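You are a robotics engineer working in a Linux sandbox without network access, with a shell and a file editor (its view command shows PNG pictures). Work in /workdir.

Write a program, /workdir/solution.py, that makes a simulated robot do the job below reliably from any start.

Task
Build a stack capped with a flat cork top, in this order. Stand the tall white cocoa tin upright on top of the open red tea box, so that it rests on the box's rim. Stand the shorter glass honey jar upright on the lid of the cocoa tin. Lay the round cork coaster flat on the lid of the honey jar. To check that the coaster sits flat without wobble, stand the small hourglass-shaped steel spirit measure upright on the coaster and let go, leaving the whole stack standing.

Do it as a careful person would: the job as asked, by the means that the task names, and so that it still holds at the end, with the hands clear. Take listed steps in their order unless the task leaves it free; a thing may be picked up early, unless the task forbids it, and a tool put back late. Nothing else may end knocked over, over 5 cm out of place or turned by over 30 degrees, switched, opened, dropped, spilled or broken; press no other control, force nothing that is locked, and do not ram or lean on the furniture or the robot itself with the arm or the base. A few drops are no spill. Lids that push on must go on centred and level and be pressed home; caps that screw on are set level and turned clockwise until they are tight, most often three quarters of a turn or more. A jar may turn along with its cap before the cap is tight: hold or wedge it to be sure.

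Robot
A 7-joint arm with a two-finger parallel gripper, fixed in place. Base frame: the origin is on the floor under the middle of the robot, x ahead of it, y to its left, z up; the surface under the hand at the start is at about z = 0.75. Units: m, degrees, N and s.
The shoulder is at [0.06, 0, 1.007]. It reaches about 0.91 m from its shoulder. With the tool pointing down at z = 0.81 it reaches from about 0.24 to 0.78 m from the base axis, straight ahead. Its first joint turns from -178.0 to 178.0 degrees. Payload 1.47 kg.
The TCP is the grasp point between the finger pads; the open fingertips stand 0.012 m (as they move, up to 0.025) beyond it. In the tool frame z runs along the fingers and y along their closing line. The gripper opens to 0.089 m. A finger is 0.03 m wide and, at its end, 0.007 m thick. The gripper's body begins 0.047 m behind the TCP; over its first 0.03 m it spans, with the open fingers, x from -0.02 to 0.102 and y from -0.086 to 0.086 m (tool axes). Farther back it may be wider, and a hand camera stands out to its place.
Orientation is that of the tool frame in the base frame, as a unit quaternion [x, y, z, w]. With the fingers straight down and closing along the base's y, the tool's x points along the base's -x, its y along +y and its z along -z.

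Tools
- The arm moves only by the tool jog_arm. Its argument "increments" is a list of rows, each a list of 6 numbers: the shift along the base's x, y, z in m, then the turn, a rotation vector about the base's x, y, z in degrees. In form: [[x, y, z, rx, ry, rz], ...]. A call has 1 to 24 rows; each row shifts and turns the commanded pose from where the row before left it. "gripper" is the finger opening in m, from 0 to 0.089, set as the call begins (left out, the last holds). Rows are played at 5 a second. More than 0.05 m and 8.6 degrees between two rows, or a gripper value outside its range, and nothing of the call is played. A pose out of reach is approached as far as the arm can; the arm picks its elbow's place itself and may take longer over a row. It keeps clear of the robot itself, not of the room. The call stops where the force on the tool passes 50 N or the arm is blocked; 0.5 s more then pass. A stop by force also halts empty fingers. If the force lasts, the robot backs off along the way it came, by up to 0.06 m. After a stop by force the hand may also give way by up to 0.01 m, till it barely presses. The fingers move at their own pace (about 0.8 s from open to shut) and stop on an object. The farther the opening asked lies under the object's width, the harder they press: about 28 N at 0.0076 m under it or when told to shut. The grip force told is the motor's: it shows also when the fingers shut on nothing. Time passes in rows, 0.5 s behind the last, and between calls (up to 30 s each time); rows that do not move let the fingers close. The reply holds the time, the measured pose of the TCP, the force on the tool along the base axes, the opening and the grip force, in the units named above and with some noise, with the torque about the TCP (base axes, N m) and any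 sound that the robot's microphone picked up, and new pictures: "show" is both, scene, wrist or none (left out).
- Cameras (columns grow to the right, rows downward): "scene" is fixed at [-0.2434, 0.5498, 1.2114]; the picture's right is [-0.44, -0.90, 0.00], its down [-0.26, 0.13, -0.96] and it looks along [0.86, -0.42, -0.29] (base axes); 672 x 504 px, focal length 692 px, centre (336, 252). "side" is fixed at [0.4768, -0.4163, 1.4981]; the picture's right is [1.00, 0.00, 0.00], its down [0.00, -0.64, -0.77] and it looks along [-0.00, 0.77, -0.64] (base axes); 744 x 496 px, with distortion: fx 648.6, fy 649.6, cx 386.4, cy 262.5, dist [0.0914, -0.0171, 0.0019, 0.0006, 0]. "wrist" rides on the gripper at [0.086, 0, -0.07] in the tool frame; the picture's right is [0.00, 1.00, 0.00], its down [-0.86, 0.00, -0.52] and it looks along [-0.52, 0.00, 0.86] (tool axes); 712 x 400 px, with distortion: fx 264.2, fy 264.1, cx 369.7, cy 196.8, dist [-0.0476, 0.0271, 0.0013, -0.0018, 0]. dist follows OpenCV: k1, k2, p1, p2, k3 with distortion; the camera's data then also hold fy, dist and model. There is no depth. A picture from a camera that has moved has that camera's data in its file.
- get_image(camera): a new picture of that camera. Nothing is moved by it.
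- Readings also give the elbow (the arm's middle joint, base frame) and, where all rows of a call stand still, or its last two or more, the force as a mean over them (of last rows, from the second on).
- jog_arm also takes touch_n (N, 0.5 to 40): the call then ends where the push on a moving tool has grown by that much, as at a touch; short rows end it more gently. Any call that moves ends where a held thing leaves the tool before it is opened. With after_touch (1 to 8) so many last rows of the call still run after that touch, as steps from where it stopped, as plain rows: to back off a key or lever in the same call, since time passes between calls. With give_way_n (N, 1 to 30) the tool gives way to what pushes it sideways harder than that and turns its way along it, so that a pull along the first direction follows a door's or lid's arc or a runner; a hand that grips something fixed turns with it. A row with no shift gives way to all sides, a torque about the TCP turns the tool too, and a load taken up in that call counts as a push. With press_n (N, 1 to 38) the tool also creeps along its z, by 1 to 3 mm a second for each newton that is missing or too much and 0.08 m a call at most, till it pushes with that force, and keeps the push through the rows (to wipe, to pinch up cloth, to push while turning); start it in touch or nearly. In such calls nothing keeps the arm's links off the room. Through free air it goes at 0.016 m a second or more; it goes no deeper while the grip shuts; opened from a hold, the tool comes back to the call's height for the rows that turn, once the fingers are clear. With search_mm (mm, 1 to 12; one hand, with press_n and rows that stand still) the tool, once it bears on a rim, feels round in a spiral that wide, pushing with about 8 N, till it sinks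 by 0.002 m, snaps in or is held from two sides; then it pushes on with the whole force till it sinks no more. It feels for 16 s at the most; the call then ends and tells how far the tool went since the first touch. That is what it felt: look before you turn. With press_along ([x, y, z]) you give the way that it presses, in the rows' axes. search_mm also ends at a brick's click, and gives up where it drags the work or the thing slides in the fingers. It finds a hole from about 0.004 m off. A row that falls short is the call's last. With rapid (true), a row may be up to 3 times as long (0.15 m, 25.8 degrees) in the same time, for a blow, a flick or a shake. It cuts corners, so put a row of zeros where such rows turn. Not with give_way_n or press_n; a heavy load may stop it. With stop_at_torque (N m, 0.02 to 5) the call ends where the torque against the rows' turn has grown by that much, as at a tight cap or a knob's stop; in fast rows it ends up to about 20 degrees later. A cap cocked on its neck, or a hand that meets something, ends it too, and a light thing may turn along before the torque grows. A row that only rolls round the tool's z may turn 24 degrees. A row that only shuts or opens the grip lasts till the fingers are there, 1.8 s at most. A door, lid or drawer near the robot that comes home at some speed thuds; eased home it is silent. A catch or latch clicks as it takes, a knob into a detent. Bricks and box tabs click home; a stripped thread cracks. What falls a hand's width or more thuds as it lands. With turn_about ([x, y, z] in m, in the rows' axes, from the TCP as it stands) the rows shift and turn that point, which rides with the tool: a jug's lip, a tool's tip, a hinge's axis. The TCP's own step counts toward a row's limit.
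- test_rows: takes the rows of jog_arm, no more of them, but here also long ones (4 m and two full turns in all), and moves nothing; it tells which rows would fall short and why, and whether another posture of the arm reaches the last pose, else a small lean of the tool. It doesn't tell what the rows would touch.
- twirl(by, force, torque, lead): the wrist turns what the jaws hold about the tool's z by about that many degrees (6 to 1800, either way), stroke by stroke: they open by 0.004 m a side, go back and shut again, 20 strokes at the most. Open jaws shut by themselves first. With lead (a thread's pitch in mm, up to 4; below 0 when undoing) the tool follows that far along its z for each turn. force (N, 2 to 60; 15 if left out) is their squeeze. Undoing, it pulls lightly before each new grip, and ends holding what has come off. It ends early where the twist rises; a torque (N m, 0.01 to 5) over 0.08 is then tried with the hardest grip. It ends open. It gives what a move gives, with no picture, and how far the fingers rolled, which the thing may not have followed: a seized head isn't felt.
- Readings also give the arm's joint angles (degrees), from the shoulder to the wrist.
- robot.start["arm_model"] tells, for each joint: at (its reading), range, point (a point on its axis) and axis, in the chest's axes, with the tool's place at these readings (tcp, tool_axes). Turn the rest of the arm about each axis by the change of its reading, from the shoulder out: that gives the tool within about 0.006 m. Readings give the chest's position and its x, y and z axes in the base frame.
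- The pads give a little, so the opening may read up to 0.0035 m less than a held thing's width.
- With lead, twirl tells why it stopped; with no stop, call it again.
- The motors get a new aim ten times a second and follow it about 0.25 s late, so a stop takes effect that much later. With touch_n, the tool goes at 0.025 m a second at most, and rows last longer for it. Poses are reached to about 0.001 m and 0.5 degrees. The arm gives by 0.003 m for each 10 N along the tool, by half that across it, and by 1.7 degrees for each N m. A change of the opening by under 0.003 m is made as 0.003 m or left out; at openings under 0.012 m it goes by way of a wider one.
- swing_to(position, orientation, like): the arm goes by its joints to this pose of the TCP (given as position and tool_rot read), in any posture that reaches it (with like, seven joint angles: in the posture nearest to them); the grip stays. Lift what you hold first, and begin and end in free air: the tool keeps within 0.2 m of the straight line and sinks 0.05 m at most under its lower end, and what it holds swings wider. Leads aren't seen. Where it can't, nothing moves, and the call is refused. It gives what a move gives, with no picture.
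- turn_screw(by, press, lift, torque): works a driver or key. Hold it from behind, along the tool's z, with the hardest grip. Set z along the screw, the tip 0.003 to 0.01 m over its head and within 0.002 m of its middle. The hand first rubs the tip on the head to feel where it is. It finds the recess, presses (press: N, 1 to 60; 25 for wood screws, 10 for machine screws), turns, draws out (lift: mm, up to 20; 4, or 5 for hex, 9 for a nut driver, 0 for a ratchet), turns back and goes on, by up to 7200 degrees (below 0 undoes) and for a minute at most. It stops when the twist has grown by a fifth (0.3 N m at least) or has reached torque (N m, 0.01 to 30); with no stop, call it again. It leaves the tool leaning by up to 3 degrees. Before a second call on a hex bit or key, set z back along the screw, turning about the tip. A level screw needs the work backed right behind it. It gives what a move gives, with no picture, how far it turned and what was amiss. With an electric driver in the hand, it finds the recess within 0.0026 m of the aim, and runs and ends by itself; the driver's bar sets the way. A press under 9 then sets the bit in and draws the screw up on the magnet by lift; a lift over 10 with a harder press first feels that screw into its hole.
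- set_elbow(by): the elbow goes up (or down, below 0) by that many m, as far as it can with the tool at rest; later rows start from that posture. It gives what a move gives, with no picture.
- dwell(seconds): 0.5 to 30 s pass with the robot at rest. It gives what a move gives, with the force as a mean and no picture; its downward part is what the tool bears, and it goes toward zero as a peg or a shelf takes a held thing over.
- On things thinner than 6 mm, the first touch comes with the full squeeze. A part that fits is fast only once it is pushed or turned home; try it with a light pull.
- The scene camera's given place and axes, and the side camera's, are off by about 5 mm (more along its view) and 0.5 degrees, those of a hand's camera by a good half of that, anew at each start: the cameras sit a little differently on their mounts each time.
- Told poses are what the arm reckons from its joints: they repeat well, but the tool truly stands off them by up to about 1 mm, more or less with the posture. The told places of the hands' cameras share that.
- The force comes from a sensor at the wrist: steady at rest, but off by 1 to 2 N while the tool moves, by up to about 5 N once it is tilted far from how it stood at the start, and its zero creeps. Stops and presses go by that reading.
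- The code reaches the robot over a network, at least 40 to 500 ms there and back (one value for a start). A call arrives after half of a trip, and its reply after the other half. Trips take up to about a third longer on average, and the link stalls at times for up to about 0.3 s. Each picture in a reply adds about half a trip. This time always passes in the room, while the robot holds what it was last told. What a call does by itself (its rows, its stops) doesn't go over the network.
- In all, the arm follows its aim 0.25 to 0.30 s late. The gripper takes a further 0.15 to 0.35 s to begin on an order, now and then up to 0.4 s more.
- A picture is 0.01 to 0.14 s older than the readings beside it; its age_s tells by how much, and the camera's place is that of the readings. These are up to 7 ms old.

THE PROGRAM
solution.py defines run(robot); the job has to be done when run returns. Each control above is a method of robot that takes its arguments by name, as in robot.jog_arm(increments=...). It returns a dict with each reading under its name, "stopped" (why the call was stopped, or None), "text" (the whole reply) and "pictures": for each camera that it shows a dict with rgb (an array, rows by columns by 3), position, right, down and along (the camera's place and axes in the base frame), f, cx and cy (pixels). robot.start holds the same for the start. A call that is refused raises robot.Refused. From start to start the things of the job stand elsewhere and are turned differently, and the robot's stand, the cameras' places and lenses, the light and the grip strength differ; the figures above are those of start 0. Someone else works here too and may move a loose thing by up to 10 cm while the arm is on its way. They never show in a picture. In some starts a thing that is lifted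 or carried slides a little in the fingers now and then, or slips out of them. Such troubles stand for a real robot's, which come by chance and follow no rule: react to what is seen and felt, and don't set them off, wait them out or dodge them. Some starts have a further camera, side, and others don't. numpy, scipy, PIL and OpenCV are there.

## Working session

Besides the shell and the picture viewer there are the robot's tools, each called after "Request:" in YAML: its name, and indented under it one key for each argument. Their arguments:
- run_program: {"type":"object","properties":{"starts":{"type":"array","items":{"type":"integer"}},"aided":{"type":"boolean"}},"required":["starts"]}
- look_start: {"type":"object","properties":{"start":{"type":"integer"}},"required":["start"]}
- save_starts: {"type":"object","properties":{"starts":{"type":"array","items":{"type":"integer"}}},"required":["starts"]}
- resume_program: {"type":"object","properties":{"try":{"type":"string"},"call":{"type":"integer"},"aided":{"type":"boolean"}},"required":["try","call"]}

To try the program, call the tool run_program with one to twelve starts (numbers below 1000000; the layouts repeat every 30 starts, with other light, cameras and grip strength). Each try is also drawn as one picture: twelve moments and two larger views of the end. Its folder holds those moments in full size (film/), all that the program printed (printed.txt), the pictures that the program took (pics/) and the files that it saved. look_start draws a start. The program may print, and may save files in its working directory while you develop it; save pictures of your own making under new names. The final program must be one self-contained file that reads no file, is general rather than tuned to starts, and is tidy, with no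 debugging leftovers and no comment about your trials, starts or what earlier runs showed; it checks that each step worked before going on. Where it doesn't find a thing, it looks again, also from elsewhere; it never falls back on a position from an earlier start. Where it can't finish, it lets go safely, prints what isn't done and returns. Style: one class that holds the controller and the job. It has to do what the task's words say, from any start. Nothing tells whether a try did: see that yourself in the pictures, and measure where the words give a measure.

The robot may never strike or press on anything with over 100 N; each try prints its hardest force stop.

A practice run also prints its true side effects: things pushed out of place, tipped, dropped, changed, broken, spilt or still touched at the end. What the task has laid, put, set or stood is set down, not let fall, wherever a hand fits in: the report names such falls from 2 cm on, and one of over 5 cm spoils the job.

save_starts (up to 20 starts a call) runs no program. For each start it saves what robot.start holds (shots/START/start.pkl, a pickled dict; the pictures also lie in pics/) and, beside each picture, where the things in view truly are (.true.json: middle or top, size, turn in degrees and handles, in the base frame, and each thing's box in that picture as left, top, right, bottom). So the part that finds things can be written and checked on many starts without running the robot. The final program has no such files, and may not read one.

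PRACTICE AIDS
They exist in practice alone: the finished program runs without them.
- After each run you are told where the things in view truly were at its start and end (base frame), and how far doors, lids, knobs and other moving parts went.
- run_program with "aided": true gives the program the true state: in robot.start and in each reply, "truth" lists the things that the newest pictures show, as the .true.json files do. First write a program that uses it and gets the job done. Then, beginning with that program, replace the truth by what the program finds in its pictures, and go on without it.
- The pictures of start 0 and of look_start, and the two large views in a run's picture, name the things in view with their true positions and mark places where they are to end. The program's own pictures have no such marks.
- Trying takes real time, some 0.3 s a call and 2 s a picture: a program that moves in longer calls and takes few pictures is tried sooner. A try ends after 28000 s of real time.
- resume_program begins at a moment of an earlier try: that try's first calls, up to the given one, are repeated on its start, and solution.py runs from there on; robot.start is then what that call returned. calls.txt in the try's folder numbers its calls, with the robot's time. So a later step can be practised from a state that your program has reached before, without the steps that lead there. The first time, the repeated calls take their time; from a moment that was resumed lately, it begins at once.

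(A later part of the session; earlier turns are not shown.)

View /workdir/runs/028_start52/film.png

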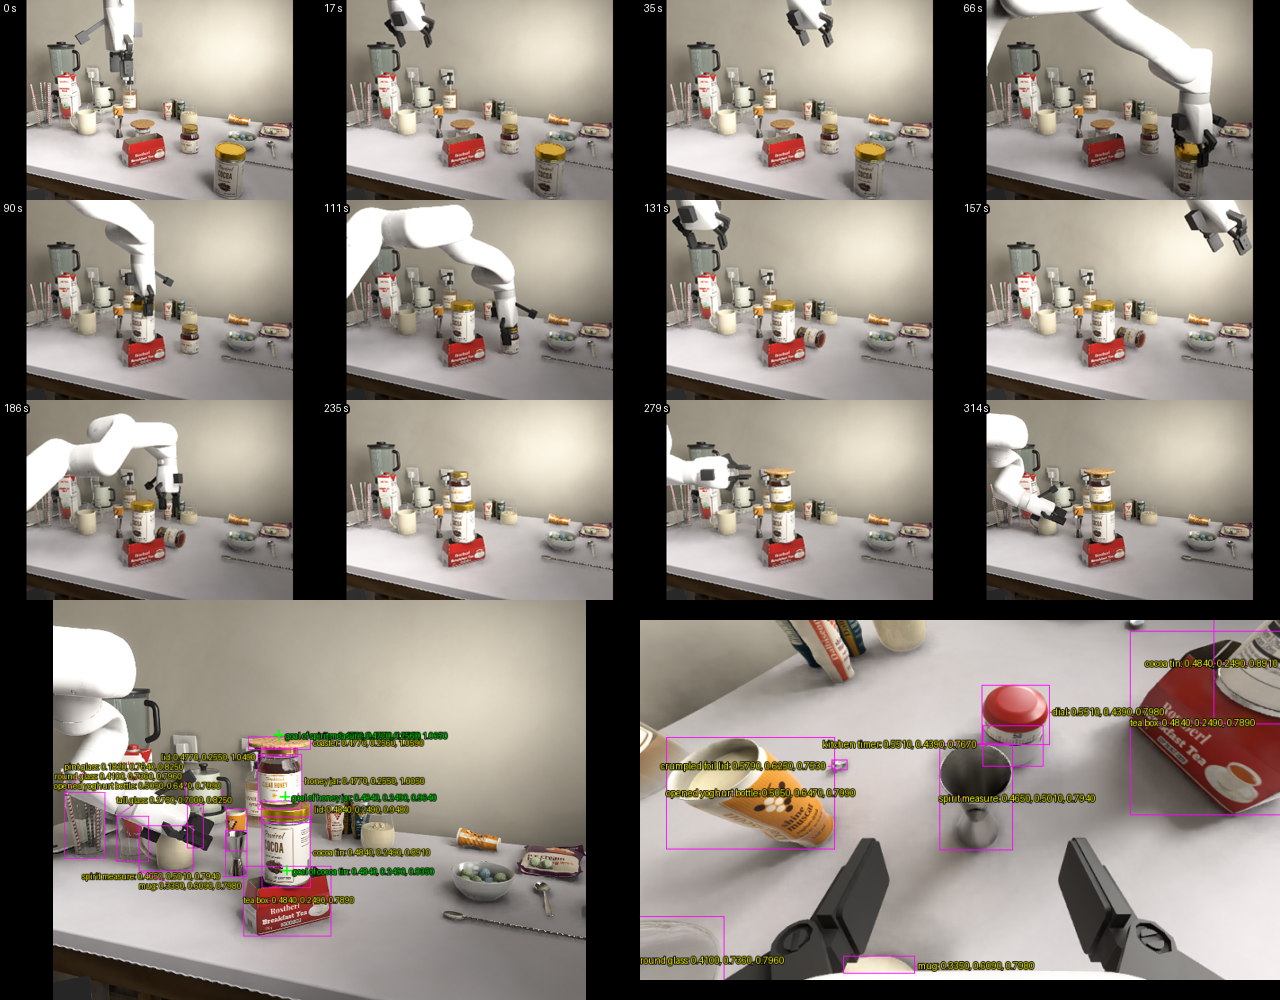

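```bash
cd /workdir && ls && wc -l src/*.py && cat src/00_head.py src/10_base.py
```

```text
__pycache__
c1.py
c2.py
caps.py
data.py
dev.py
drop.on
drop.py
exlib.py
fv.py
kin.py
layouts.py
maps.py
mm.py
mont.py
ov.py
pics
plotlay.py
pv.py
remap.py
resume.json
rs.py
runs
shots
show.sh
solution.py
src
src_ctx3
st.py
start0
sub.py
summ.py
summ.txt
t1.py
t10.py
t11.py
t12.py
t13.py
t14.py
t15.py
t16.py
t17.py
t18.py
t19.py
t2.py
t20.py
t21.py
t22.py
t23.py
t3.py
t4.py
t5.py
t6.py
t7.py
t8.py
t9.py
tr.sh
view
x1.py
xmon.py
   74 src/00_head.py
  193 src/10_base.py
  134 src/20_plan.py
  282 src/30_vision.py
   41 src/40_room.py
   94 src/50_motion.py
  131 src/60_look.py
  227 src/70_job.py
 1176 total
"""Stack a cocoa tin, a honey jar, a cork coaster and a spirit measure on a tea box."""
from collections import namedtuple
from contextlib import suppress
from types import SimpleNamespace

import cv2
import numpy as np
from scipy import ndimage
from scipy.optimize import least_squares
from scipy.spatial.transform import Rotation

TABLE = 0.75
UP = np.array([0.0, 0.0, 1.0])
OPEN = 0.089

BOX, TIN, JAR, COASTER, MEASURE = "tea box", "cocoa tin", "honey jar", "coaster", "spirit measure"
STACK = [BOX, TIN, JAR, COASTER, MEASURE]
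FALLEN = "fallen honey jar"  # the jar on its side; its yaw points from foot to lid

# radius: of the top outline; skirt: how far that outline goes down; body: the widest radius;
# width, depth: the fingers' opening on it and how far under its top they hold it;
# colour: how its top looks from above; proof: the share of its outline that a picture has to show.
Shape = namedtuple("Shape", "radius skirt body height width depth colour proof")
SHAPES = {
    BOX: Shape(None, 0.0, 0.043, 0.078, None, None, "dark", 0.55),
    TIN: Shape(0.040, 0.018, 0.043, 0.129, 0.085, 0.021, "gold", 0.55),
    JAR: Shape(0.0286, 0.014, 0.035, 0.099, 0.070, 0.040, "gold", 0.55),
    FALLEN: Shape(0.0286, 0.014, 0.035, 0.099, 0.070, 0.052, "gold", 0.35),
    COASTER: Shape(0.0495, 0.005, 0.050, 0.006, 0.006, 0.003, "cork", 0.65),
    MEASURE: Shape(0.021, 0.0, 0.022, 0.088, 0.033, 0.040, "dark", 0.72),
}
# How the fallen jar looks: colour patches with their weights, and edges. See on_fallen for the numbers.
FALLEN_PATCHES = [
    ("gold", 1.0, [0.038, 0.046], 0.029, [-65, -45, -20, 20, 45, 65]),
    ("gold", -0.5, 0.028, 0.029, [-65, -45, -20, 20, 45, 65]),
    ("gold", -0.5, [0.038, 0.046], 0.036, [-90, 90]),
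    ("honey", 1.0, [0.024, 0.012, -0.005, -0.022, -0.037], 0.031, [-60, -25, 25, 60]),
    ("honey", -1.0, [0.012, -0.005, -0.022, -0.037], 0.041, [-90, 90])]
FALLEN_EDGES = ([(np.linspace(-0.045, 0.012, 10), 0.0335, side) for side in (-90, 90)]
                + [(offset, radius, np.arange(-84, 85, 14)) for offset, radius in ((0.049, 0.029), (0.035, 0.029), (-0.047, 0.033))])
BOX_RIM = (0.064, 0.0255)  # half length and half width
PINCH_OPENING = 0.036  # for going over and under the coaster's edge
PINCH_REACH = 0.061  # from the TCP to the middle of the pinched coaster
HANG_DEPTH = 0.033  # from the rim down to the TCP when the measure hangs on level fingers by its flare
SHORT_LIFT = 0.08  # a lidded thing that can't be carried straight is lifted this far and then swung
SWING_COST = 6.0  # what that counts as, against the strain of straight strokes
PEDESTAL = 0.025  # radius of what the coaster lies on

# Spheres that cover the arm: last joint that moves it, x, y, z from the shoulder at zero angles, radius.
ARM_SPHERES = np.array([
    (1, 0, 0, 0.1, 0.075), (1, 0, 0, 0.18, 0.06), (2, 0.03, 0, 0.24, 0.06),
    (2, 0.053, 0.05, 0.293, 0.06), (2, 0.053, -0.05, 0.293, 0.06),
    (3, -0.01, 0.05, 0.36, 0.06), (3, -0.01, -0.05, 0.36, 0.06), (3, -0.025, 0, 0.42, 0.05),
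    (4, -0.025, 0, 0.47, 0.048), (4, -0.025, -0.01, 0.515, 0.048),
    (4, -0.025, -0.05, 0.57, 0.042), (4, -0.025, -0.05, 0.636, 0.05),
    (5, -0.025, 0.015, 0.636, 0.055), (5, -0.063, 0, 0.636, 0.05),
    (5, -0.101, 0, 0.63, 0.052), (5, -0.101, 0, 0.675, 0.046), (5, -0.101, 0, 0.715, 0.046)])
# Spheres that cover the hand: share of the opening that adds to y, x, y, z in the tool frame, radius.
HAND_SPHERES = np.array(
    [(0, -0.042, 0, -0.1, 0.032), (0, 0.087, 0, -0.083, 0.028), (0, 0.055, 0, -0.108, 0.018)]
    + [(side * share, 0, side * y, z, radius) for side in (-1, 1) for share, y, z, radius in (
        (0, 0.02, -0.135, 0.04), (0, 0.02, -0.1, 0.04), (0, 0.028, -0.068, 0.031),
        (0.35, 0.033, -0.048, 0.022), (0.5, 0.004, -0.01, 0.017), (0.5, 0.004, 0.01, 0.017))])
# Joint angles within which the arm neither stretches straight nor folds onto itself.
WORKING_RANGE = np.radians([(-175, 175), (-116, 118), (-100, 100), (28, 165), (-175, 175), (-85, 170), (-175, 175)])
MAST = (-0.115, 0.175, 0.03)  # x, y and radius of the mast on the robot's stand

# The map of the room: its cell, its lowest corner and its cells along x, y and z.
CELL, MAP_CORNER, MAP_SIZE = 0.01, np.array([-0.3, -0.8, TABLE + 0.01]), (140, 180, 46)


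class StackBuilder:
    """Controller and job. A thing's place is [x, y, z of its top, yaw]; a setback is a RuntimeError."""

    def __init__(self, robot):
        self.robot = robot
        self.setbacks = (RuntimeError, robot.Refused)
        self.reading = robot.start
        self.random = np.random.default_rng(0)
        self.load_arm(robot.start)

        position, rotation = self.pose_of(robot.start)
        self.mount = rotation.T @ (robot.start["pictures"]["wrist"]["position"] - position)
        self.sight = rotation.T @ robot.start["pictures"]["wrist"]["along"]
        self.mount_error = np.zeros(6)

        self.voxels = np.moveaxis(np.indices(MAP_SIZE, np.float32), 0, -1) * CELL + MAP_CORNER
        self.free = np.zeros(MAP_SIZE, bool)
        self.table = np.ones(MAP_SIZE[:2], np.uint8)
        self.seen = np.zeros(MAP_SIZE, int)
        self.footprints = []
        self.clutter = np.full(MAP_SIZE[:2], TABLE)
        self.room_distance = np.ones(MAP_SIZE)

        self.places = {}
        self.stacked = [BOX]
        self.held = None
        self.barred = []

    # ------------------------------------------------------------------ geometry

    @staticmethod
    def pose_of(reading):
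        return np.array(reading["position"]), Rotation.from_quat(reading["tool_rot"]).as_matrix()

    @property
    def pose(self):
        return self.pose_of(self.reading)

    @property
    def joints(self):
        return np.radians(self.reading["joint angles"])

    @staticmethod
    def tool_axes(azimuth, pitch, roll=0.0):
        """Tool orientations (degrees): pitch 0 points down, 90 along the azimuth; roll 0 has the camera in front."""
        angles = np.stack(np.broadcast_arrays(azimuth, 180 - np.asarray(pitch), 180 + np.asarray(roll)), axis=-1)
        return Rotation.from_euler("ZYZ", angles, degrees=True).as_matrix()

    @staticmethod
    def turned(rotation, turn):
        return Rotation.from_rotvec(turn).as_matrix() @ rotation

    @staticmethod
    def turn_between(rotation, goal):
        return Rotation.from_matrix(goal @ np.swapaxes(rotation, -1, -2)).as_rotvec()

    def azimuth_of(self, point):
        return np.degrees(np.arctan2(point[..., 1] - self.shoulder[1], point[..., 0] - self.shoulder[0]))

    @staticmethod
    def fingertip(opening):
        """How far the fingertips stand beyond the TCP; they advance as they shut."""
        return 0.025 - 0.013 * (opening / OPEN) ** 2.5

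    @staticmethod
    def side_distance(name, place, points):
        """Level distances of points from a thing's side; the box and the fallen jar count as rounded bars."""
        offset = points[..., :2] - place[:2]
        if name in (BOX, FALLEN):
            along = np.array([np.cos(place[3]), np.sin(place[3])])
            offset = offset - np.clip(offset @ along, -0.04, 0.04)[..., None] * along
        return np.linalg.norm(offset, axis=-1) - SHAPES[name].body

    @staticmethod
    def frame(name, place):
        """The middle of a thing's own top, and its axes: the third runs from its foot to that top."""
        if name != FALLEN:
            return place[:3], np.eye(3)
        shape, along = SHAPES[name], np.array([np.cos(place[3]), np.sin(place[3]), 0])
        return place[:3] - shape.body * UP + shape.height / 2 * along, np.c_[-UP, np.cross(UP, along), along]

    @staticmethod
    def cells(points):
        """The map's indices of points, given with or without their heights."""
        return tuple(np.clip(np.round((values - low) / CELL).astype(int), 0, size - 1)
                     for values, low, size in zip(np.moveaxis(points, -1, 0), MAP_CORNER, MAP_SIZE))

    def held_rims(self):
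        """Points round the top and then round the foot of the held thing, in the tool frame."""
        shape, angle = SHAPES[self.held.name], np.linspace(0, 2 * np.pi, 24)
        ring = (shape.body + 0.003) * np.c_[np.cos(angle), np.sin(angle), 0 * angle]
        return np.r_[ring + 0.002 * UP, ring - (shape.height + 0.002) * UP] @ self.held.axes.T + self.held.top

    # ------------------------------------------------------------------ the arm's model

    def load_arm(self, start):
        model = start["arm_model"]
        chest, origin = np.array(start["chest axes"]).T, np.array(start["chest position"])
        self.model_joints = np.radians(model["at"])
        self.pivots = np.array(model["point"]) @ chest.T + origin
        self.spins = np.array(model["axis"]) @ chest.T
        self.spins /= np.linalg.norm(self.spins, axis=1, keepdims=True)
        self.model_tcp = chest @ model["tcp"] + origin
        self.model_tool = Rotation.from_matrix(chest @ np.array(model["tool_axes"]).T).as_matrix()
        self.shoulder = self.pivots[0]

        self.sphere_links = ARM_SPHERES[:, 0].astype(int)
        turns, shifts = (part[0, self.sphere_links] for part in self.link_motions(np.zeros((1, 7))))
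        self.sphere_centres = np.einsum("kji,kj->ki", turns, self.shoulder + ARM_SPHERES[:, 1:4] @ chest.T - shifts)

    def link_motions(self, joints):
        """Each link's turn and shift from the modelled posture, for many postures at once."""
        turn, shift, turns, shifts = np.eye(3), 0.0, [], []
        for angle, spin, pivot in zip((joints - self.model_joints).T, self.spins, self.pivots):
            cross, angle = np.cross(np.eye(3), spin), angle[:, None, None]
            after = turn @ (np.eye(3) + np.sin(angle) * cross + (1 - np.cos(angle)) * (cross @ cross))
            turn, shift = after, shift + (turn - after) @ pivot
            turns.append(turn)
            shifts.append(shift)
        return np.stack(turns, axis=1), np.stack(shifts, axis=1)

    def forward(self, joints):
        """The tool's positions, orientations and Jacobians in these postures."""
        turns, shifts = self.link_motions(joints)
        position = turns[:, 6] @ self.model_tcp + shifts[:, 6]
        spins = np.einsum("nkij,kj->nki", turns, self.spins)
        pivots = np.einsum("nkij,kj->nki", turns, self.pivots) + shifts
        jacobian = np.concatenate([np.cross(spins, position[:, None] - pivots), spins], axis=2)
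        return position, turns[:, 6] @ self.model_tool, jacobian.transpose(0, 2, 1)

    def inverse(self, joints, position, rotation, rounds):
        """The nearest postures that reach the poses, and whether they do."""
        for _ in range(rounds):
            now, axes, jacobian = self.forward(joints)
            error = np.c_[position - now, self.turn_between(axes, rotation)]
            transposed = jacobian.transpose(0, 2, 1)
            step = (transposed @ np.linalg.solve(jacobian @ transposed + 1e-4 * np.eye(6), error[..., None]))[..., 0]
            step /= np.maximum(1, np.abs(step).max(axis=1, keepdims=True) / 0.4)
            joints = np.clip(joints + step, *WORKING_RANGE.T)
        return joints, np.linalg.norm(error, axis=1) < 0.002

    def clearance(self, joints, opening, touching=()):
        """The least gap round the arm in each posture; the hand may meet the things named in touching."""
        turns, shifts = self.link_motions(joints)
        arm = np.einsum("nkij,kj->nki", turns[:, self.sphere_links], self.sphere_centres) + shifts[:, self.sphere_links]
        hand = HAND_SPHERES[:, 1:] + np.outer(HAND_SPHERES[:, 0], [0, opening, 0, 0])
        if self.held:
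            hand = np.r_[hand, np.c_[self.held_rims()[-24::2], np.zeros(12)]]
        links, radii = np.r_[self.sphere_links, [6] * len(hand)], np.r_[ARM_SPHERES[:, 4], hand[:, 3]]
        hand = (hand[:, :3] @ self.model_tool.T + self.model_tcp) @ turns[:, 6].transpose(0, 2, 1) + shifts[:, 6, None]
        points = np.concatenate([arm, hand], axis=1)

        gaps = np.minimum(self.room_distance[self.cells(points)], points[..., 2] - TABLE + 0.015)
        gaps = np.minimum(gaps, np.linalg.norm(points[..., :2] - MAST[:2], axis=-1) - MAST[2])
        column = np.linalg.norm(points[..., :2] - self.shoulder[:2], axis=-1)
        column = np.hypot(column, np.maximum(points[..., 2] - self.shoulder[2] - 0.05, 0)) - 0.1
        gaps = np.where(links > 3, np.minimum(gaps, column), gaps)
        for name, place in self.places.items():
            side, above = self.side_distance(name, place, points), points[..., 2] - place[2]
            gap = np.hypot(np.maximum(side, 0), np.maximum(above, 0))
            gaps = np.where((links == 6) & (name in touching), gaps, np.minimum(gaps, gap))
        return (gaps - radii).min(axis=1)

    def strain(self, joints, opening, touching=()):
        """A cost for each posture: it grows near obstacles and joint limits, and is infinite at them."""
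        gap = self.clearance(joints, opening, touching)
        margin = np.minimum(joints - WORKING_RANGE[:, 0], WORKING_RANGE[:, 1] - joints).min(axis=1)
        cost = 6 * np.maximum(1 - gap / 0.05, 0) ** 2 + 2 * np.maximum(1 - margin / 0.4, 0) ** 2
        cost += 0.3 * joints[:, 2] ** 2
        for posture in self.barred:
            cost[np.abs(joints - posture).max(axis=1) < 0.2] = np.inf
        return np.where((gap > 0.004) & (margin > 0.03), cost, np.inf)

    def postures(self, positions, rotations, seeds):
        """Postures that reach the poses, from several seeds each, and the pose that each belongs to."""
        index = np.repeat(np.arange(len(positions)), seeds)
        spread = np.radians([30, 20, 35, 20, 150, 80, 150]) * self.random.uniform(-1, 1, (len(index), 7))
        spread[::seeds] = 0
        joints = np.radians([0, 0, 0, 95, 0, 55, 0]) + spread
        joints[:, 0] += np.radians(self.azimuth_of(positions))[index]
        joints, reached = self.inverse(joints, positions[index], rotations[index], 35)
        return joints[reached], index[reached]

    def trace(self, joints, position, rotation, opening, touching=()):
        """Follow straight strokes from postures to poses: the postures at their ends and their worst strain."""
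        start, axes, _ = self.forward(joints)
        turn = self.turn_between(axes, rotation)
        length = max(np.linalg.norm(position - start, axis=1).max() / 0.03, np.linalg.norm(turn, axis=1).max() / 0.15)
        cost = np.zeros(len(joints))
        for share in np.linspace(0, 1, int(length) + 2)[1:]:
            before = joints
            joints, reached = self.inverse(joints, start + share * (position - start), self.turned(axes, share * turn), 3)
            smooth = reached & (np.abs(joints - before).max(axis=1) < 0.35)
            cost = np.maximum(cost, np.where(smooth, self.strain(joints, opening, touching), np.inf))
        return joints, cost
```

```bash
cd /workdir && cat src/20_plan.py src/40_room.py src/50_motion.py
```

```text
    # ------------------------------------------------------------------ planning

    def grip_point(self, name, place, rotation):
        """Where the TCP is when the tool, turned like this, holds the thing at this place."""
        shape, fingers = SHAPES[name], rotation[..., 2]
        if name == COASTER:
            return place[:3] - shape.depth * UP - PINCH_REACH * fingers
        top, axes = self.frame(name, place)
        steep = np.clip(-fingers @ axes[:, 2:], 0.01, 1)
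        palm_limit = (0.043 - shape.radius * np.sqrt(1 - steep ** 2)) / steep
        return top - np.minimum(shape.depth, palm_limit) * axes[:, 2]

    def approach_point(self, name, rotation):
        """Where the TCP ends its approach: for the coaster, with the edge just over the lower finger."""
        place, fingers = self.places[name], rotation[..., 2]
        point = self.grip_point(name, place, rotation)
        if name == COASTER:
            point = point + SHAPES[name].body * (fingers - self.levelled(rotation)[..., 2]) + 0.007 * UP
        return point

    def levelled(self, rotation):
        """These orientations, tipped so that the fingers lie level."""
        fingers = rotation[..., 2]
        axis = np.cross(fingers, UP)
        return self.turned(rotation, axis / np.linalg.norm(axis, axis=-1, keepdims=True) * np.arcsin(-fingers[..., 2:]))

    def destination(self, name):
        """The thing's place on top of the stack."""
        return self.places[self.stacked[-1]] + [0, 0, SHAPES[name].height, 0]

    def carry_top(self, name):
        """How high the thing's top is carried, so that its foot clears all that is on its way."""
        way = np.linspace(self.places[name][:2], self.destination(name)[:2], 30)
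        tops = [ndimage.maximum_filter(self.clutter, 11)[self.cells(way)].max()]
        tops += [place[2] for other, place in self.places.items()
                 if other != name and self.side_distance(other, place, way).min() < SHAPES[name].body + 0.04]
        return max(tops) + SHAPES[name].height + {COASTER: 0.08, MEASURE: 0.06}.get(name, 0.04)

    @staticmethod
    def open_width(name):
        return PINCH_OPENING if name == COASTER else OPEN

    def rate_carries(self, name, joints):
        """For postures that hold the lifted thing: the cost and the end orientation of the best way onto the stack."""
        turns = np.radians(np.arange(-160, 161, 20))
        count, opening, place = len(joints), self.open_width(name), self.destination(name)
        joints, turns = np.repeat(joints, len(turns), axis=0), np.tile(turns, count)
        lifted, rotation, _ = self.forward(joints)
        rotation = self.turned(rotation, turns[:, None] * UP)
        goal = self.grip_point(name, place, rotation)
        joints, cost = self.trace(joints, np.c_[goal[:, :2], lifted[:, 2]], rotation, opening, [name])
        for position in (goal, goal - 0.09 * rotation[..., 2]):
            joints, more = self.trace(joints, position, rotation, opening, self.stacked + [name])
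            cost = np.maximum(cost, more)
        cost = (cost + 0.15 * np.abs(turns)).reshape(count, -1)
        return cost.min(axis=1), rotation.reshape(count, -1, 3, 3)[np.arange(count), cost.argmin(axis=1)]

    def lifted_pose(self, name, position, rotation):
        """The pose in which the thing, gripped at this pose, is ready to be carried."""
        rise = self.carry_top(name) - self.places[name][2]
        return position + rise * UP, self.levelled(rotation) if name in (COASTER, MEASURE) else rotation

    def rate_lifts(self, name, joints):
        """For postures that grip the thing: the cost of lifting it and carrying it onto the stack in straight strokes."""
        if name == FALLEN:
            return np.full(len(joints), np.inf)
        lifted = self.lifted_pose(name, *self.forward(joints)[:2])
        joints, cost = self.trace(joints, *lifted, self.open_width(name), [name])
        return np.maximum(cost, self.rate_carries(name, joints)[0])

    def plan_pick(self, name):
        """The best grip from which the thing also gets onto the stack: its orientation and the posture above it.

        What the pictures left unseen counts as tall at first, and as less so if that leaves no way.
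        """
        for tallest in (0.3, 0.11, 0.05):
            self.update_room(tallest)
            plan = self.best_grip(name)
            if plan:
                return plan
            print("NOPLAN", tallest)  # DEBUG
        raise RuntimeError(f"no grip brings the {name} onto the stack")

    def grips(self, name):
        """Tool orientations in which a thing may be gripped, and a cost for each."""
        if name == COASTER:
            choices = np.arange(0, 360, 10), [78, 71, 64, 57], [-90, 90]
        elif name == FALLEN:
            choices = [-18, -9, 0, 9, 18], [100, 90, 80, 70, 60, 50], [0]
        else:
            choices = np.arange(0, 360, 15), [68, 62, 55, 48] if name == MEASURE else [0, 9, 18, 35, 50], [0]
        azimuth, pitch, roll = (choice.ravel() for choice in np.meshgrid(*choices))
        cost = (90 - pitch) / 12 if name in (COASTER, MEASURE) else ((pitch - 70 * (name == FALLEN)) / 40) ** 2
        return self.frame(name, self.places[name])[1] @ self.tool_axes(azimuth, pitch, roll), cost

    def best_grip(self, name):
        rotations, bias = self.grips(name)
        points, opening = self.approach_point(name, rotations), self.open_width(name)
        joints, index = self.postures(points, rotations, 8)
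        cost = self.strain(joints, opening, [name])
        keep = np.flatnonzero(np.isfinite(cost))
        if not len(keep):
            return None
        joints, index, cost = joints[keep], index[keep], cost[keep]
        point, rotation = points[index], rotations[index]

        standoff = point - self.standoff(name) * rotation[..., 2]
        above, way_in = self.trace(joints, standoff, rotation, opening, [name])
        rise = 0.14 if name == COASTER else 0.05
        above, way_down = self.trace(above, standoff + rise * UP, rotation, opening, [name])
        way_up = self.trace(joints, point + SHORT_LIFT * UP, rotation, opening, [name])[1]
        cost = np.max([cost, way_in, way_down, way_up], axis=0) + bias[index]
        cost += 0.05 * np.abs(above - self.joints).sum(axis=1)

        order = np.argsort(cost)[:np.isfinite(cost).sum()]
        order = order[np.sort(np.unique(index[order] * 2 + (joints[order, 4] > 0), return_index=True)[1])]
        best, best_cost, swinging = None, np.inf, np.inf if name in (COASTER, MEASURE) else SWING_COST
        for first in range(0, len(order), 30):
            batch = order[first:first + 30]
            if cost[batch[0]] >= best_cost:
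                break
            total = cost[batch] + np.minimum(self.rate_lifts(name, joints[batch]), swinging)
            if total.min() < best_cost:
                best, best_cost = batch[total.argmin()], total.min()
        if best is None:
            return None
        print("PLAN", name, "cost %.2f %.2f" % (best_cost, cost[best]), 0, np.degrees(np.arccos(np.clip(-rotation[best, 2, 2], -1, 1))).round().astype(int), 0, np.degrees(joints[best]).round())  # DEBUG
        return rotation[best], above[best]

    @staticmethod
    def standoff(name):
        """How far before the end of its approach the hand takes its last look."""
        return 0.04 if name == COASTER else 0.075


    # ------------------------------------------------------------------ the room

    def carve(self, view):
        """Mark as free all that lies between a view's camera and bare table."""
        smooth = cv2.GaussianBlur(view.rgb, (0, 0), 1.3)
        grey = smooth.mean(axis=2)
        slope = np.hypot(*(cv2.Sobel(smooth, -1, dx, 1 - dx, scale=0.125) for dx in (0, 1))).max(axis=2)
        plain = (np.ptp(smooth, axis=2) < 0.09 * grey) & (slope < 0.026) & (grey > 0.35) & (view.usable > 0)
        plain = cv2.morphologyEx(plain.astype(np.uint8), cv2.MORPH_OPEN, cv2.getStructuringElement(cv2.MORPH_ELLIPSE, (13, 13)))
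        pixels = self.project(view, self.voxels.reshape(-1, MAP_SIZE[2], 3))
        self.free |= self.sample(self.largest_part(plain), pixels).reshape(MAP_SIZE) > 0
        self.seen += self.sample(view.usable, pixels).reshape(MAP_SIZE)

    @staticmethod
    def largest_part(mask):
        labels = ndimage.label(mask)[0]
        return (labels == 1 + np.bincount(labels.ravel(), minlength=2)[1:].argmax()).astype(np.uint8)

    @staticmethod
    def hull_of(mask):
        return cv2.fillConvexPoly(np.zeros_like(mask), cv2.convexHull(cv2.findNonZero(mask)), 1)

    def update_room(self, tallest=0.3):
        """Heights of the clutter, and distances from it and from all that lies beyond the table."""
        ground, levels = self.voxels[:, :, 0], self.voxels[0, 0, :, 2]
        table = self.largest_part(self.free[..., 0])
        if not table.any():
            raise RuntimeError("the table is not in view")
        room = self.hull_of(table | (np.linalg.norm(ground[..., :2] - self.shoulder[:2], axis=-1) < 0.3))
        self.table = self.hull_of(table)
        covered = cv2.erode(self.table, np.ones((7, 7))) > table
        for name, place in self.footprints:
            covered &= self.side_distance(name, place, ground) > 0.025

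        rooted = np.cumprod(~self.free, axis=2, dtype=bool)
        loose = ~self.free & (self.seen > 1) & (levels < TABLE + 0.17)
        heights = np.where(rooted | loose, levels, TABLE).max(axis=2)
        self.clutter = ndimage.grey_opening(np.where(covered, np.minimum(heights, TABLE + tallest), TABLE), 3)
        solid = (levels <= self.clutter[..., None]) | (room == 0)[..., None]
        self.room_distance = ndimage.distance_transform_edt(~solid) * CELL

    # ------------------------------------------------------------------ moving

    def jog(self, rows, **options):
        """Play rows; gives why they were stopped, if they were."""
        self.reading = self.robot.jog_arm(increments=np.asarray(rows, float).tolist(), **options)
        self.check_hold()
        return self.reading["stopped"]

    def check_hold(self):
        held, opening = self.held, self.reading["opening"]
        if held and opening < 0.5 * held.opening:
            self.held = None
            raise RuntimeError(f"the {held.name} slipped out of the fingers")
        if held and abs(opening - held.opening) > 0.004:
            held.opening = opening
            raise RuntimeError(f"the {held.name} shifted in the fingers")

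        self.jog(np.zeros((4, 6)), gripper=opening)

    def look(self):
        self.jog(np.zeros((1, 6)), show="wrist")
        return self.make_view(self.reading)

    def move(self, position, rotation=None, stride=0.035, **options):
        """A straight stroke through free air that starts and ends softly."""
        start, axes = self.pose
        turn = np.zeros(3) if rotation is None else np.degrees(self.turn_between(axes, rotation))
        count = 2 + int(1.5 * max(np.linalg.norm(position - start) / stride, np.linalg.norm(turn) / 8))
        time = np.linspace(0, 1, count + 1)
        rows = np.outer(np.diff(3 * time ** 2 - 2 * time ** 3), np.r_[position - start, turn])
        for part in np.array_split(rows, -(-count // 24)):
            if self.jog(part, **options):
                raise RuntimeError(f"the arm was stopped ({self.reading['stopped']})")
        if np.linalg.norm(self.pose[0] - position) > 0.006:
            raise RuntimeError("the arm fell short of its aim")

    def feel(self, position, stride):
        """Creep toward a position; True if the tool touched something on the way."""
        shift = position - self.pose[0]
        count = 1 + int(np.linalg.norm(shift) / stride)
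        rows = np.tile(np.r_[shift / count, 0, 0, 0], (count, 1))
        return any(self.jog(part, touch_n=3) for part in np.array_split(rows, -(-count // 24)))

    def travel(self, goal):
        """Go by the joints to a posture, by way of another where that keeps farther from things.

        False if there is no way; the posture is then barred from later plans.
        """
        refusals = 0
        for _ in range(5):
            start, opening = self.joints, self.reading["opening"]
            detours = self.random.normal(size=(200, 7)) * np.linspace(0, 0.6, 200)[:, None]
            vias = np.clip((start + goal) / 2 + detours, *WORKING_RANGE.T)
            paths = np.concatenate([np.linspace(start, vias, 12, axis=1), np.linspace(vias, goal, 12, axis=1)], axis=1)
            gaps = self.clearance(paths.reshape(-1, 7), opening).reshape(len(vias), -1)
            least = min(0.015, gaps[0, 0] - 0.005, gaps[0, -1] - 0.005)
            cost = 10 * np.max(np.maximum(1 - gaps / min(0.05, gaps[0, 0], gaps[0, -1]), 0) ** 2, axis=1)
            cost += np.linalg.norm(detours, axis=1)
            cost[gaps.min(axis=1) < least] = np.inf
            cost[:40 * refusals] = np.inf
            print("TRAVEL", cost.argmin(), round(cost.min(), 2), gaps[cost.argmin()].min().round(3), np.degrees(goal).round())  # DEBUG
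            if not np.isfinite(cost.min()):
                continue
            corners = [start, goal] if cost.argmin() == 0 else [start, vias[cost.argmin()], goal]
            try:
                for begin, end in zip(corners, corners[1:]):
                    for joints in np.linspace(begin, end, 2 + int(np.abs(end - begin)[:6].max() / 0.9))[1:]:
                        self.swing(joints)
                return True
            except self.robot.Refused:
                print("REFUSED")  # DEBUG
                refusals += 1
        self.barred.append(goal)
        print("BARRED")  # DEBUG
        return False

    def swing(self, joints):
        position, rotation, _ = self.forward(joints[None])
        self.reading = self.robot.swing_to(position=position[0].tolist(), like=np.degrees(joints).tolist(),
                                           orientation=Rotation.from_matrix(rotation[0]).as_quat().tolist())
        self.check_hold()
        if self.reading["stopped"]:
            raise RuntimeError(f"the arm was stopped ({self.reading['stopped']})")

    def reach(self, positions, rotations):
        """Travel to the easiest of these poses; False if none can be reached safely."""
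        joints, _ = self.postures(positions, rotations, 6)
        for _ in range(3 if len(joints) else 0):
            cost = self.strain(joints, self.reading["opening"]) + 0.2 * np.abs(joints - self.joints).sum(axis=1)
            if cost.min() < 6 and self.travel(joints[cost.argmin()]):
                return True
        return False
```

```bash
cd /workdir && cat src/60_look.py src/70_job.py
```

```text
    # ------------------------------------------------------------------ looking

    def overlook(self, first_azimuth):
        """Views from three arcs above the table, as far as the table is seen to go."""
        azimuth, radius, pitch = np.array([(first_azimuth + turn, *arc) for turn in range(-120, 121, 30)
                                           for arc in ((0.33, 22), (0.46, 26), (0.62, 35))]).T
        positions = np.c_[radius * np.cos(np.radians(azimuth)), radius * np.sin(np.radians(azimuth)), 0 * radius]
        positions += [*self.shoulder[:2], max([TABLE + 0.4] + [place[2] + 0.12 for place in self.places.values()])]
        rotations, waiting, views = self.tool_axes(azimuth, pitch), list(range(len(positions))), []
        while True:
            waiting.sort(key=lambda spot: np.linalg.norm(positions[spot] - self.pose[0]))
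            near_table = ndimage.maximum_filter(self.table, 9)
            spot = next((spot for spot in waiting if near_table[self.cells(positions[spot, :2])]
                         and self.reach(positions[[spot]], rotations[[spot]])), None)
            if spot is None:
                return views
            waiting.remove(spot)
            views.append(self.look())
            self.carve(views[-1])
            self.update_room()

    def candidates(self, name, views):
        """Places on the table where the views may show the thing; the coaster may lie on something."""
        if name == FALLEN:
            ground = self.voxels[:, :, 0] * [1, 1, 0] + (TABLE + 2 * SHAPES[name].body) * UP
            gold = self.top_view(views, "gold", ground - 0.02 * UP)[2] * self.table
            lids = ground.reshape(-1, 3)[np.argsort(-gold.ravel())[:200]]
            yaws = np.radians(np.arange(0, 360, 15))
            guesses = [np.r_[lid - 0.04 * np.array([np.cos(yaw), np.sin(yaw), 0]), yaw] for lid in lids for yaw in yaws]
            place = self.fit_fallen(views, np.array(guesses))
            return [] if place is None else [place]
        tops = TABLE + SHAPES[name].height + (np.arange(0, 0.12, 0.01) if name == COASTER else np.zeros(1))
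        return self.search(name, views, self.shoulder + [0.35, 0.1, 0], 0.65, tops, 0.003)

    def survey(self):
        """Map the clutter, find all things and calibrate the hand camera on them."""
        self.set_grip(OPEN)
        views = self.overlook(self.azimuth_of(self.pose[0]))
        found = {name: self.candidates(name, views) for name in STACK}
        places = self.refine({name: places[0] for name, places in found.items() if places}, views, calibrate=True)
        self.align_on_fingers(views)
        for name, place in places.items():
            if name != COASTER:
                place[2] = TABLE + SHAPES[name].height
            shares = sorted(share for sought, share in (self.support(name, place, view) for view in views) if sought > 30)
            print("SURVEY", len(views), name, place.round(4), np.round(shares[-3:], 2))  # DEBUG
            if len(shares) > 1 and shares[-2] > SHAPES[name].proof:
                self.note(name, place)
        for name in STACK:
            if name not in self.places:
                self.find(name, views)

    def find(self, name, views=()):
        """Seek a thing all over the table and confirm it from close above; gives the name that it was found under."""
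        self.places.pop(name, None)
        self.set_grip(OPEN)
        for attempt in range(2):
            if attempt or not views:
                views = self.overlook(self.azimuth_of(self.pose[0]) + 15 * attempt)
            for sought in [JAR, FALLEN] if name == JAR else [name]:
                for guess in self.candidates(sought, views):
                    place = self.spot(sought, self.look(), guess, 0.02) if self.look_down_on(guess) else None
                    if place is not None:
                        self.note(sought, place)
                        return sought
        raise RuntimeError(f"the {name} cannot be found")

    def look_down_on(self, place):
        """Bring the hand camera over a place; False if it cannot get there."""
        azimuth, pitch, height = (part.ravel() for part in np.meshgrid(np.arange(0, 360, 30), [20, 35, 50], [0.22, 0.3]))
        rotations = self.tool_axes(azimuth, pitch)
        sight = rotations @ self.sight
        return self.reach(place[:3] - height[:, None] * sight - rotations @ self.mount, rotations)

    def note(self, name, place):
        print("NOTE", name, place.round(4), "t", self.reading["time"])  # DEBUG
        self.places[name] = place
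        self.footprints.append((name, place))

    def spot(self, name, view, known, span, slack=0.0):
        """The thing's place within span of a known one, or None; a sighting within slack confirms the known one."""
        if name == FALLEN:
            return self.fit_fallen([view], known + np.mgrid[-8:9, -8:9, 0:1, -2:3].reshape(4, -1).T * [0.008, 0.008, 0, 0.2])
        shape, best, best_share, enough = SHAPES[name], None, 0.0, False
        for searching in (False, True):
            for guess in self.search(name, [view], known, span, [known[2]])[:2] if searching else [known]:
                place = self.refine({name: guess}, [view])[name]
                sought, share = self.support(name, place, view)
                print("SPOT", name, ((place - known) * 1000).round(1), sought, round(share, 2), "searched" * searching)  # DEBUG
                if sought >= 12 and share > best_share:
                    best, best_share, enough = place, share, sought >= (36 if name == BOX else 22)
            if best_share > 0.8:
                break
        if not enough:
            return None
        if np.linalg.norm(best[:2] - known[:2]) < slack:
            return known if best_share > shape.proof * (0.55 if shape.colour == "gold" else 1) else None
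        return best if best_share > shape.proof else None

    def locate(self, name, span=0.13, slack=0.0):
        """Bring a thing's place up to date, from here or else from nearby; gives how far it has moved, or None."""
        before, stands = self.places[name], []
        while True:
            view = self.look()
            place = self.spot(name, view, before, span, slack)
            if place is not None:
                if name in self.stacked and np.linalg.norm(place[:2] - before[:2]) > 0.015:
                    for below in self.stacked[:-1]:
                        self.note(below, self.places[below] + (place - before) * [1, 1, 0, 0])
                self.note(name, place)
                self.carve(view)
                return np.linalg.norm(place[:2] - before[:2])
            stands.append(view.position)
            if len(stands) > 3 or not self.step_aside(name, view, stands):
                return None

    def step_aside(self, name, view, stands):
        """Shift the hand, away from where it has stood, till its camera sees round the thing's place."""
        steps = np.linspace(-0.16, 0.16, 9)
        positions = stands[0] + np.stack(np.meshgrid(steps, steps, [0.0, 0.06]), axis=-1).reshape(-1, 3)
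        points, normals = self.outline(name, self.places[name][3])
        points = np.r_[points, points + 0.03 * normals] + self.places[name][:3]
        visible = self.sample(view.usable, self.project(view, points - (positions - view.position)[:, None])).mean(axis=1)
        joints = np.tile(self.joints, (len(positions), 1))
        cost = self.trace(joints, positions, view.rotation, self.reading["opening"], [name])[1]
        cost += 15 * (1 - visible) + 10 * np.linalg.norm(positions - stands[0], axis=1)
        cost[np.linalg.norm(positions[:, None] - stands, axis=2).min(axis=1) < 0.07] = np.inf
        if np.isfinite(cost.min()):
            self.move(positions[cost.argmin()])
        return np.isfinite(cost.min())

    # ------------------------------------------------------------------ the job

    def approach(self, thing):
        """Bring the open fingers round a thing; gives the name that it was found under."""
        for _ in range(6):
            name = thing if thing in self.places else FALLEN if FALLEN in self.places else self.find(thing)
            # The fallen jar is judged from above only: on its way in, the camera sees it end on.
            if name == FALLEN and self.look_down_on(self.places[name]) and not self.keeps_place(name, 0.005):
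                continue
            rotation, above = self.plan_pick(name)
            self.set_grip(self.open_width(name))
            if not self.travel(above):
                continue
            for _ in range(2):
                if name != FALLEN and not self.keeps_place(name, 0.015):
                    break
                self.move(self.approach_point(name, rotation) - self.standoff(name) * rotation[:, 2], rotation)
            else:
                if self.feel(self.approach_point(name, rotation), 0.004):
                    raise RuntimeError(f"the fingers touched something at the {name}")
                return name
        raise RuntimeError(f"the hand did not get to the {thing}")

    def keeps_place(self, name, tolerance):
        """Look whether a thing is still where it was; its place is brought up to date, or forgotten."""
        moved = self.locate(name)
        print("MOVED" * bool(moved is None or moved > tolerance), name, moved)  # DEBUG
        if moved is None:
            del self.places[name]
        return moved is not None and moved < tolerance

    def pick(self, thing):
        """Grip a thing and lift it, upright, to its carrying height."""
        name = self.approach(thing)
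        self.set_grip(SHAPES[name].width if name == MEASURE else 0.0)
        top, axes = self.raise_edge() if name == COASTER else self.frame(name, self.places[name])
        if abs(self.reading["opening"] - SHAPES[name].width + 0.001) > 0.004:
            raise RuntimeError(f"the fingers did not close on the {name}")

        position, rotation = self.pose
        straight = name in (COASTER, MEASURE) or self.rate_lifts(name, self.joints[None])[0] < SWING_COST
        lifted = self.lifted_pose(name, position, rotation) if straight else (position + SHORT_LIFT * UP, rotation)
        self.held = SimpleNamespace(name=thing, opening=self.reading["opening"], axes=rotation.T @ axes,
                                    top=rotation.T @ (top - position) * [1, name == COASTER, 1],
                                    source={name: self.places.pop(name)}, origin=self.pose, lifted=lifted,
                                    swung_from=None)
        if name == COASTER:
            self.level_off()
        self.move(*lifted, stride=0.025)
        if name == MEASURE:
            self.check_hanging()
        elif not straight:
            self.swing_over_stack()

    def level_off(self):
        """Bring the coaster level as soon as the hand has room for it, so that its weight can't draw it out."""
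        position, (top, level) = self.pose[0], self.held.lifted
        stops = position + np.outer(np.linspace(0.025, top[2] - position[2], 15), UP)
        roomy = self.trace(np.tile(self.joints, (len(stops), 1)), stops, level, self.held.opening, [COASTER])[1] < 3
        if roomy.any():
            self.move(stops[roomy.argmax()], level, stride=0.025)

    def swing_over_stack(self):
        """Go by the joints to where the held thing is upright above the stack."""
        rotations = self.turned(self.held.axes.T, np.outer(np.radians(np.arange(0, 360, 20)), UP))
        self.held.swung_from = self.joints
        if not self.reach(self.hold_point(rotations) + 0.06 * UP, rotations):
            raise RuntimeError(f"the {self.held.name} cannot be brought over the stack")

    def raise_edge(self):
        """Raise the pinched edge of the coaster till it lies along the fingers; gives its top and axes."""
        rotation = self.pose[1]
        place, fingers, level = self.places[COASTER], rotation[:, 2], self.levelled(rotation)
        axes = rotation @ level.T
        pivot = place[:3] - SHAPES[COASTER].height * UP + PEDESTAL * level[:, 2]
        top = pivot + axes @ (place[:3] - pivot)
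        self.move(top - SHAPES[COASTER].depth * axes[:, 2] - PINCH_REACH * fingers, stride=0.008)
        return top, axes

    def check_hanging(self):
        """See that the measure hangs on the fingers, and how."""
        top, axis, score = self.find_hanging(self.look())
        print("HANG", top, axis.round(2), round(score, 2))  # DEBUG
        if score < 0.55:
            raise RuntimeError(f"the {MEASURE} is not seen in the fingers")
        self.held.top, self.held.axes = top, np.c_[np.cross([0, 1, 0], axis), [0, 1, 0], axis]

    def hold_point(self, rotation):
        """Where the TCP is when the foot of the held thing stands on the middle of the stack."""
        foot = self.held.top - SHAPES[self.held.name].height * self.held.axes[:, 2]
        return self.places[self.stacked[-1]][:3] - rotation @ foot

    def carry(self, name):
        """Carry the held thing over the stack, wherever that is seen to be."""
        height, base = self.pose[0][2], self.stacked[-1]
        for _ in range(3):
            cost, rotations = self.rate_carries(name, self.joints[None])
            if not np.isfinite(cost[0]):
                raise RuntimeError(f"the {name} cannot be brought over the {base}")
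            self.move(np.r_[self.hold_point(rotations[0])[:2], height], rotations[0])
            if FALLEN in self.held.source:  # held like this, the jar hides the stack, which has just been inspected
                return
            moved = self.locate(base, slack=0.006)
            if moved is None:
                raise RuntimeError(f"the {base} is not where it was")
            if moved < 0.015:
                self.move(np.r_[self.hold_point(rotations[0])[:2], height], rotations[0])
                return
        raise RuntimeError(f"the {base} does not keep its place")

    def put(self, name):
        """Lower the held thing onto the stack and let go."""
        if name == MEASURE:
            self.check_hanging()
            position, rotation = self.pose
            lean = np.cross(rotation @ self.held.axes[:, 2], UP)
            if np.linalg.norm(lean) > 0.18:
                self.move(position, self.turned(rotation, 0.8 * lean))
                self.check_hanging()
        rotation = self.pose[1]
        goal = self.hold_point(rotation)
        self.move(goal + 0.035 * UP, rotation)
        self.lower(goal)
        self.places[name] = self.destination(name)
        self.let_go()

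    def lower(self, goal):
        """Lower the held thing till it stands. A touch above the goal counts once it repeats."""
        touched = np.inf
        for _ in range(5):
            if not self.feel(goal - 0.008 * UP, 0.0016):
                if self.held.name == MEASURE:  # it rises off the fingers as it lands, so nothing is felt
                    return
                raise RuntimeError(f"the {self.held.name} found nothing to stand on")
            height = self.pose[0][2]
            print("TOUCH", round(height - goal[2], 4), self.reading["wrist_force"])  # DEBUG
            if height < goal[2] + 0.003 or height > touched - 0.001:
                return
            touched = height
        raise RuntimeError(f"the {self.held.name} does not come to rest")

    def let_go(self):
        """Open the fingers and draw them back till the camera has the thing in view."""
        name, self.held = self.held.name, None
        self.set_grip(0.018 if name == COASTER else OPEN)
        position, rotation = self.pose
        self.move(position - (self.standoff(name) + 0.015) * rotation[:, 2], stride=0.02)
        if name in (COASTER, MEASURE):
            self.move(self.pose[0] + (0.12 if name == COASTER else 0.07) * UP)

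    def stack(self, name):
        """Put a thing on the stack and see that it stands there, well centred."""
        self.pick(name)
        self.carry(name)
        self.put(name)
        offset = self.locate(name, 0.05)
        if offset is None:
            del self.places[name]
            raise RuntimeError(f"the {name} did not stay on the stack")
        if offset > (0.02 if name == COASTER else 0.014):
            raise RuntimeError(f"the {name} stands off centre")
        self.stacked.append(name)

    def put_back(self):
        """Set the held thing down where it came from."""
        held = self.held
        if held.swung_from is not None and not self.travel(held.swung_from):
            raise RuntimeError(f"the {held.name} cannot be brought back")
        held.swung_from, (position, rotation) = None, held.origin
        self.move(*held.lifted)
        self.move(position + 0.05 * UP, rotation, stride=0.025)
        self.feel(position - (0 if held.name == MEASURE else 0.01) * UP, 0.003)
        self.places.update(held.source)
        self.let_go()

    def inspect_stack(self):
        """Look at the top of the stack; what is no longer there has to be found and stacked again."""
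        self.set_grip(OPEN)
        while self.look_down_on(self.places[self.stacked[-1]]) and self.locate(self.stacked[-1]) is None:
            if len(self.stacked) == 1:
                del self.places[BOX]
                return
            del self.places[self.stacked.pop()]

    def recover(self):
        """Empty the hand and get it into free air."""
        if self.held:
            self.put_back()
        elif self.clearance(self.joints[None], self.reading["opening"])[0] < 0.01:
            position, rotation = self.pose
            self.set_grip(OPEN if abs(rotation[2, 1]) < 0.5 else PINCH_OPENING)
            self.move(position - 0.08 * rotation[:, 2])

    def give_up(self):
        """Leave nothing in the hand: a thing that can't be put back is set down straight below."""
        try:
            self.recover()
        except self.setbacks:
            if self.held and self.feel(np.r_[self.pose[0][:2], TABLE], 0.004):
                self.let_go()

    def build(self):
        """Do the job; after a setback, take stock and go on from there."""
        for attempt in range(10):
            try:
                if attempt:
                    self.recover()
                if not self.places:
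                    self.survey()
                elif attempt and BOX in self.places:
                    self.inspect_stack()
                if BOX not in self.places:
                    self.find(BOX)
                for name in STACK[len(self.stacked):]:
                    self.stack(name)
                print("The stack stands.")
                return
            except self.setbacks as setback:
                print(f"Setback: {setback}.")
        print("Not done: stacking the " + ", the ".join(STACK[len(self.stacked):]) + ".")
        with suppress(*self.setbacks):
            self.give_up()


def run(robot):
    StackBuilder(robot).build()
```

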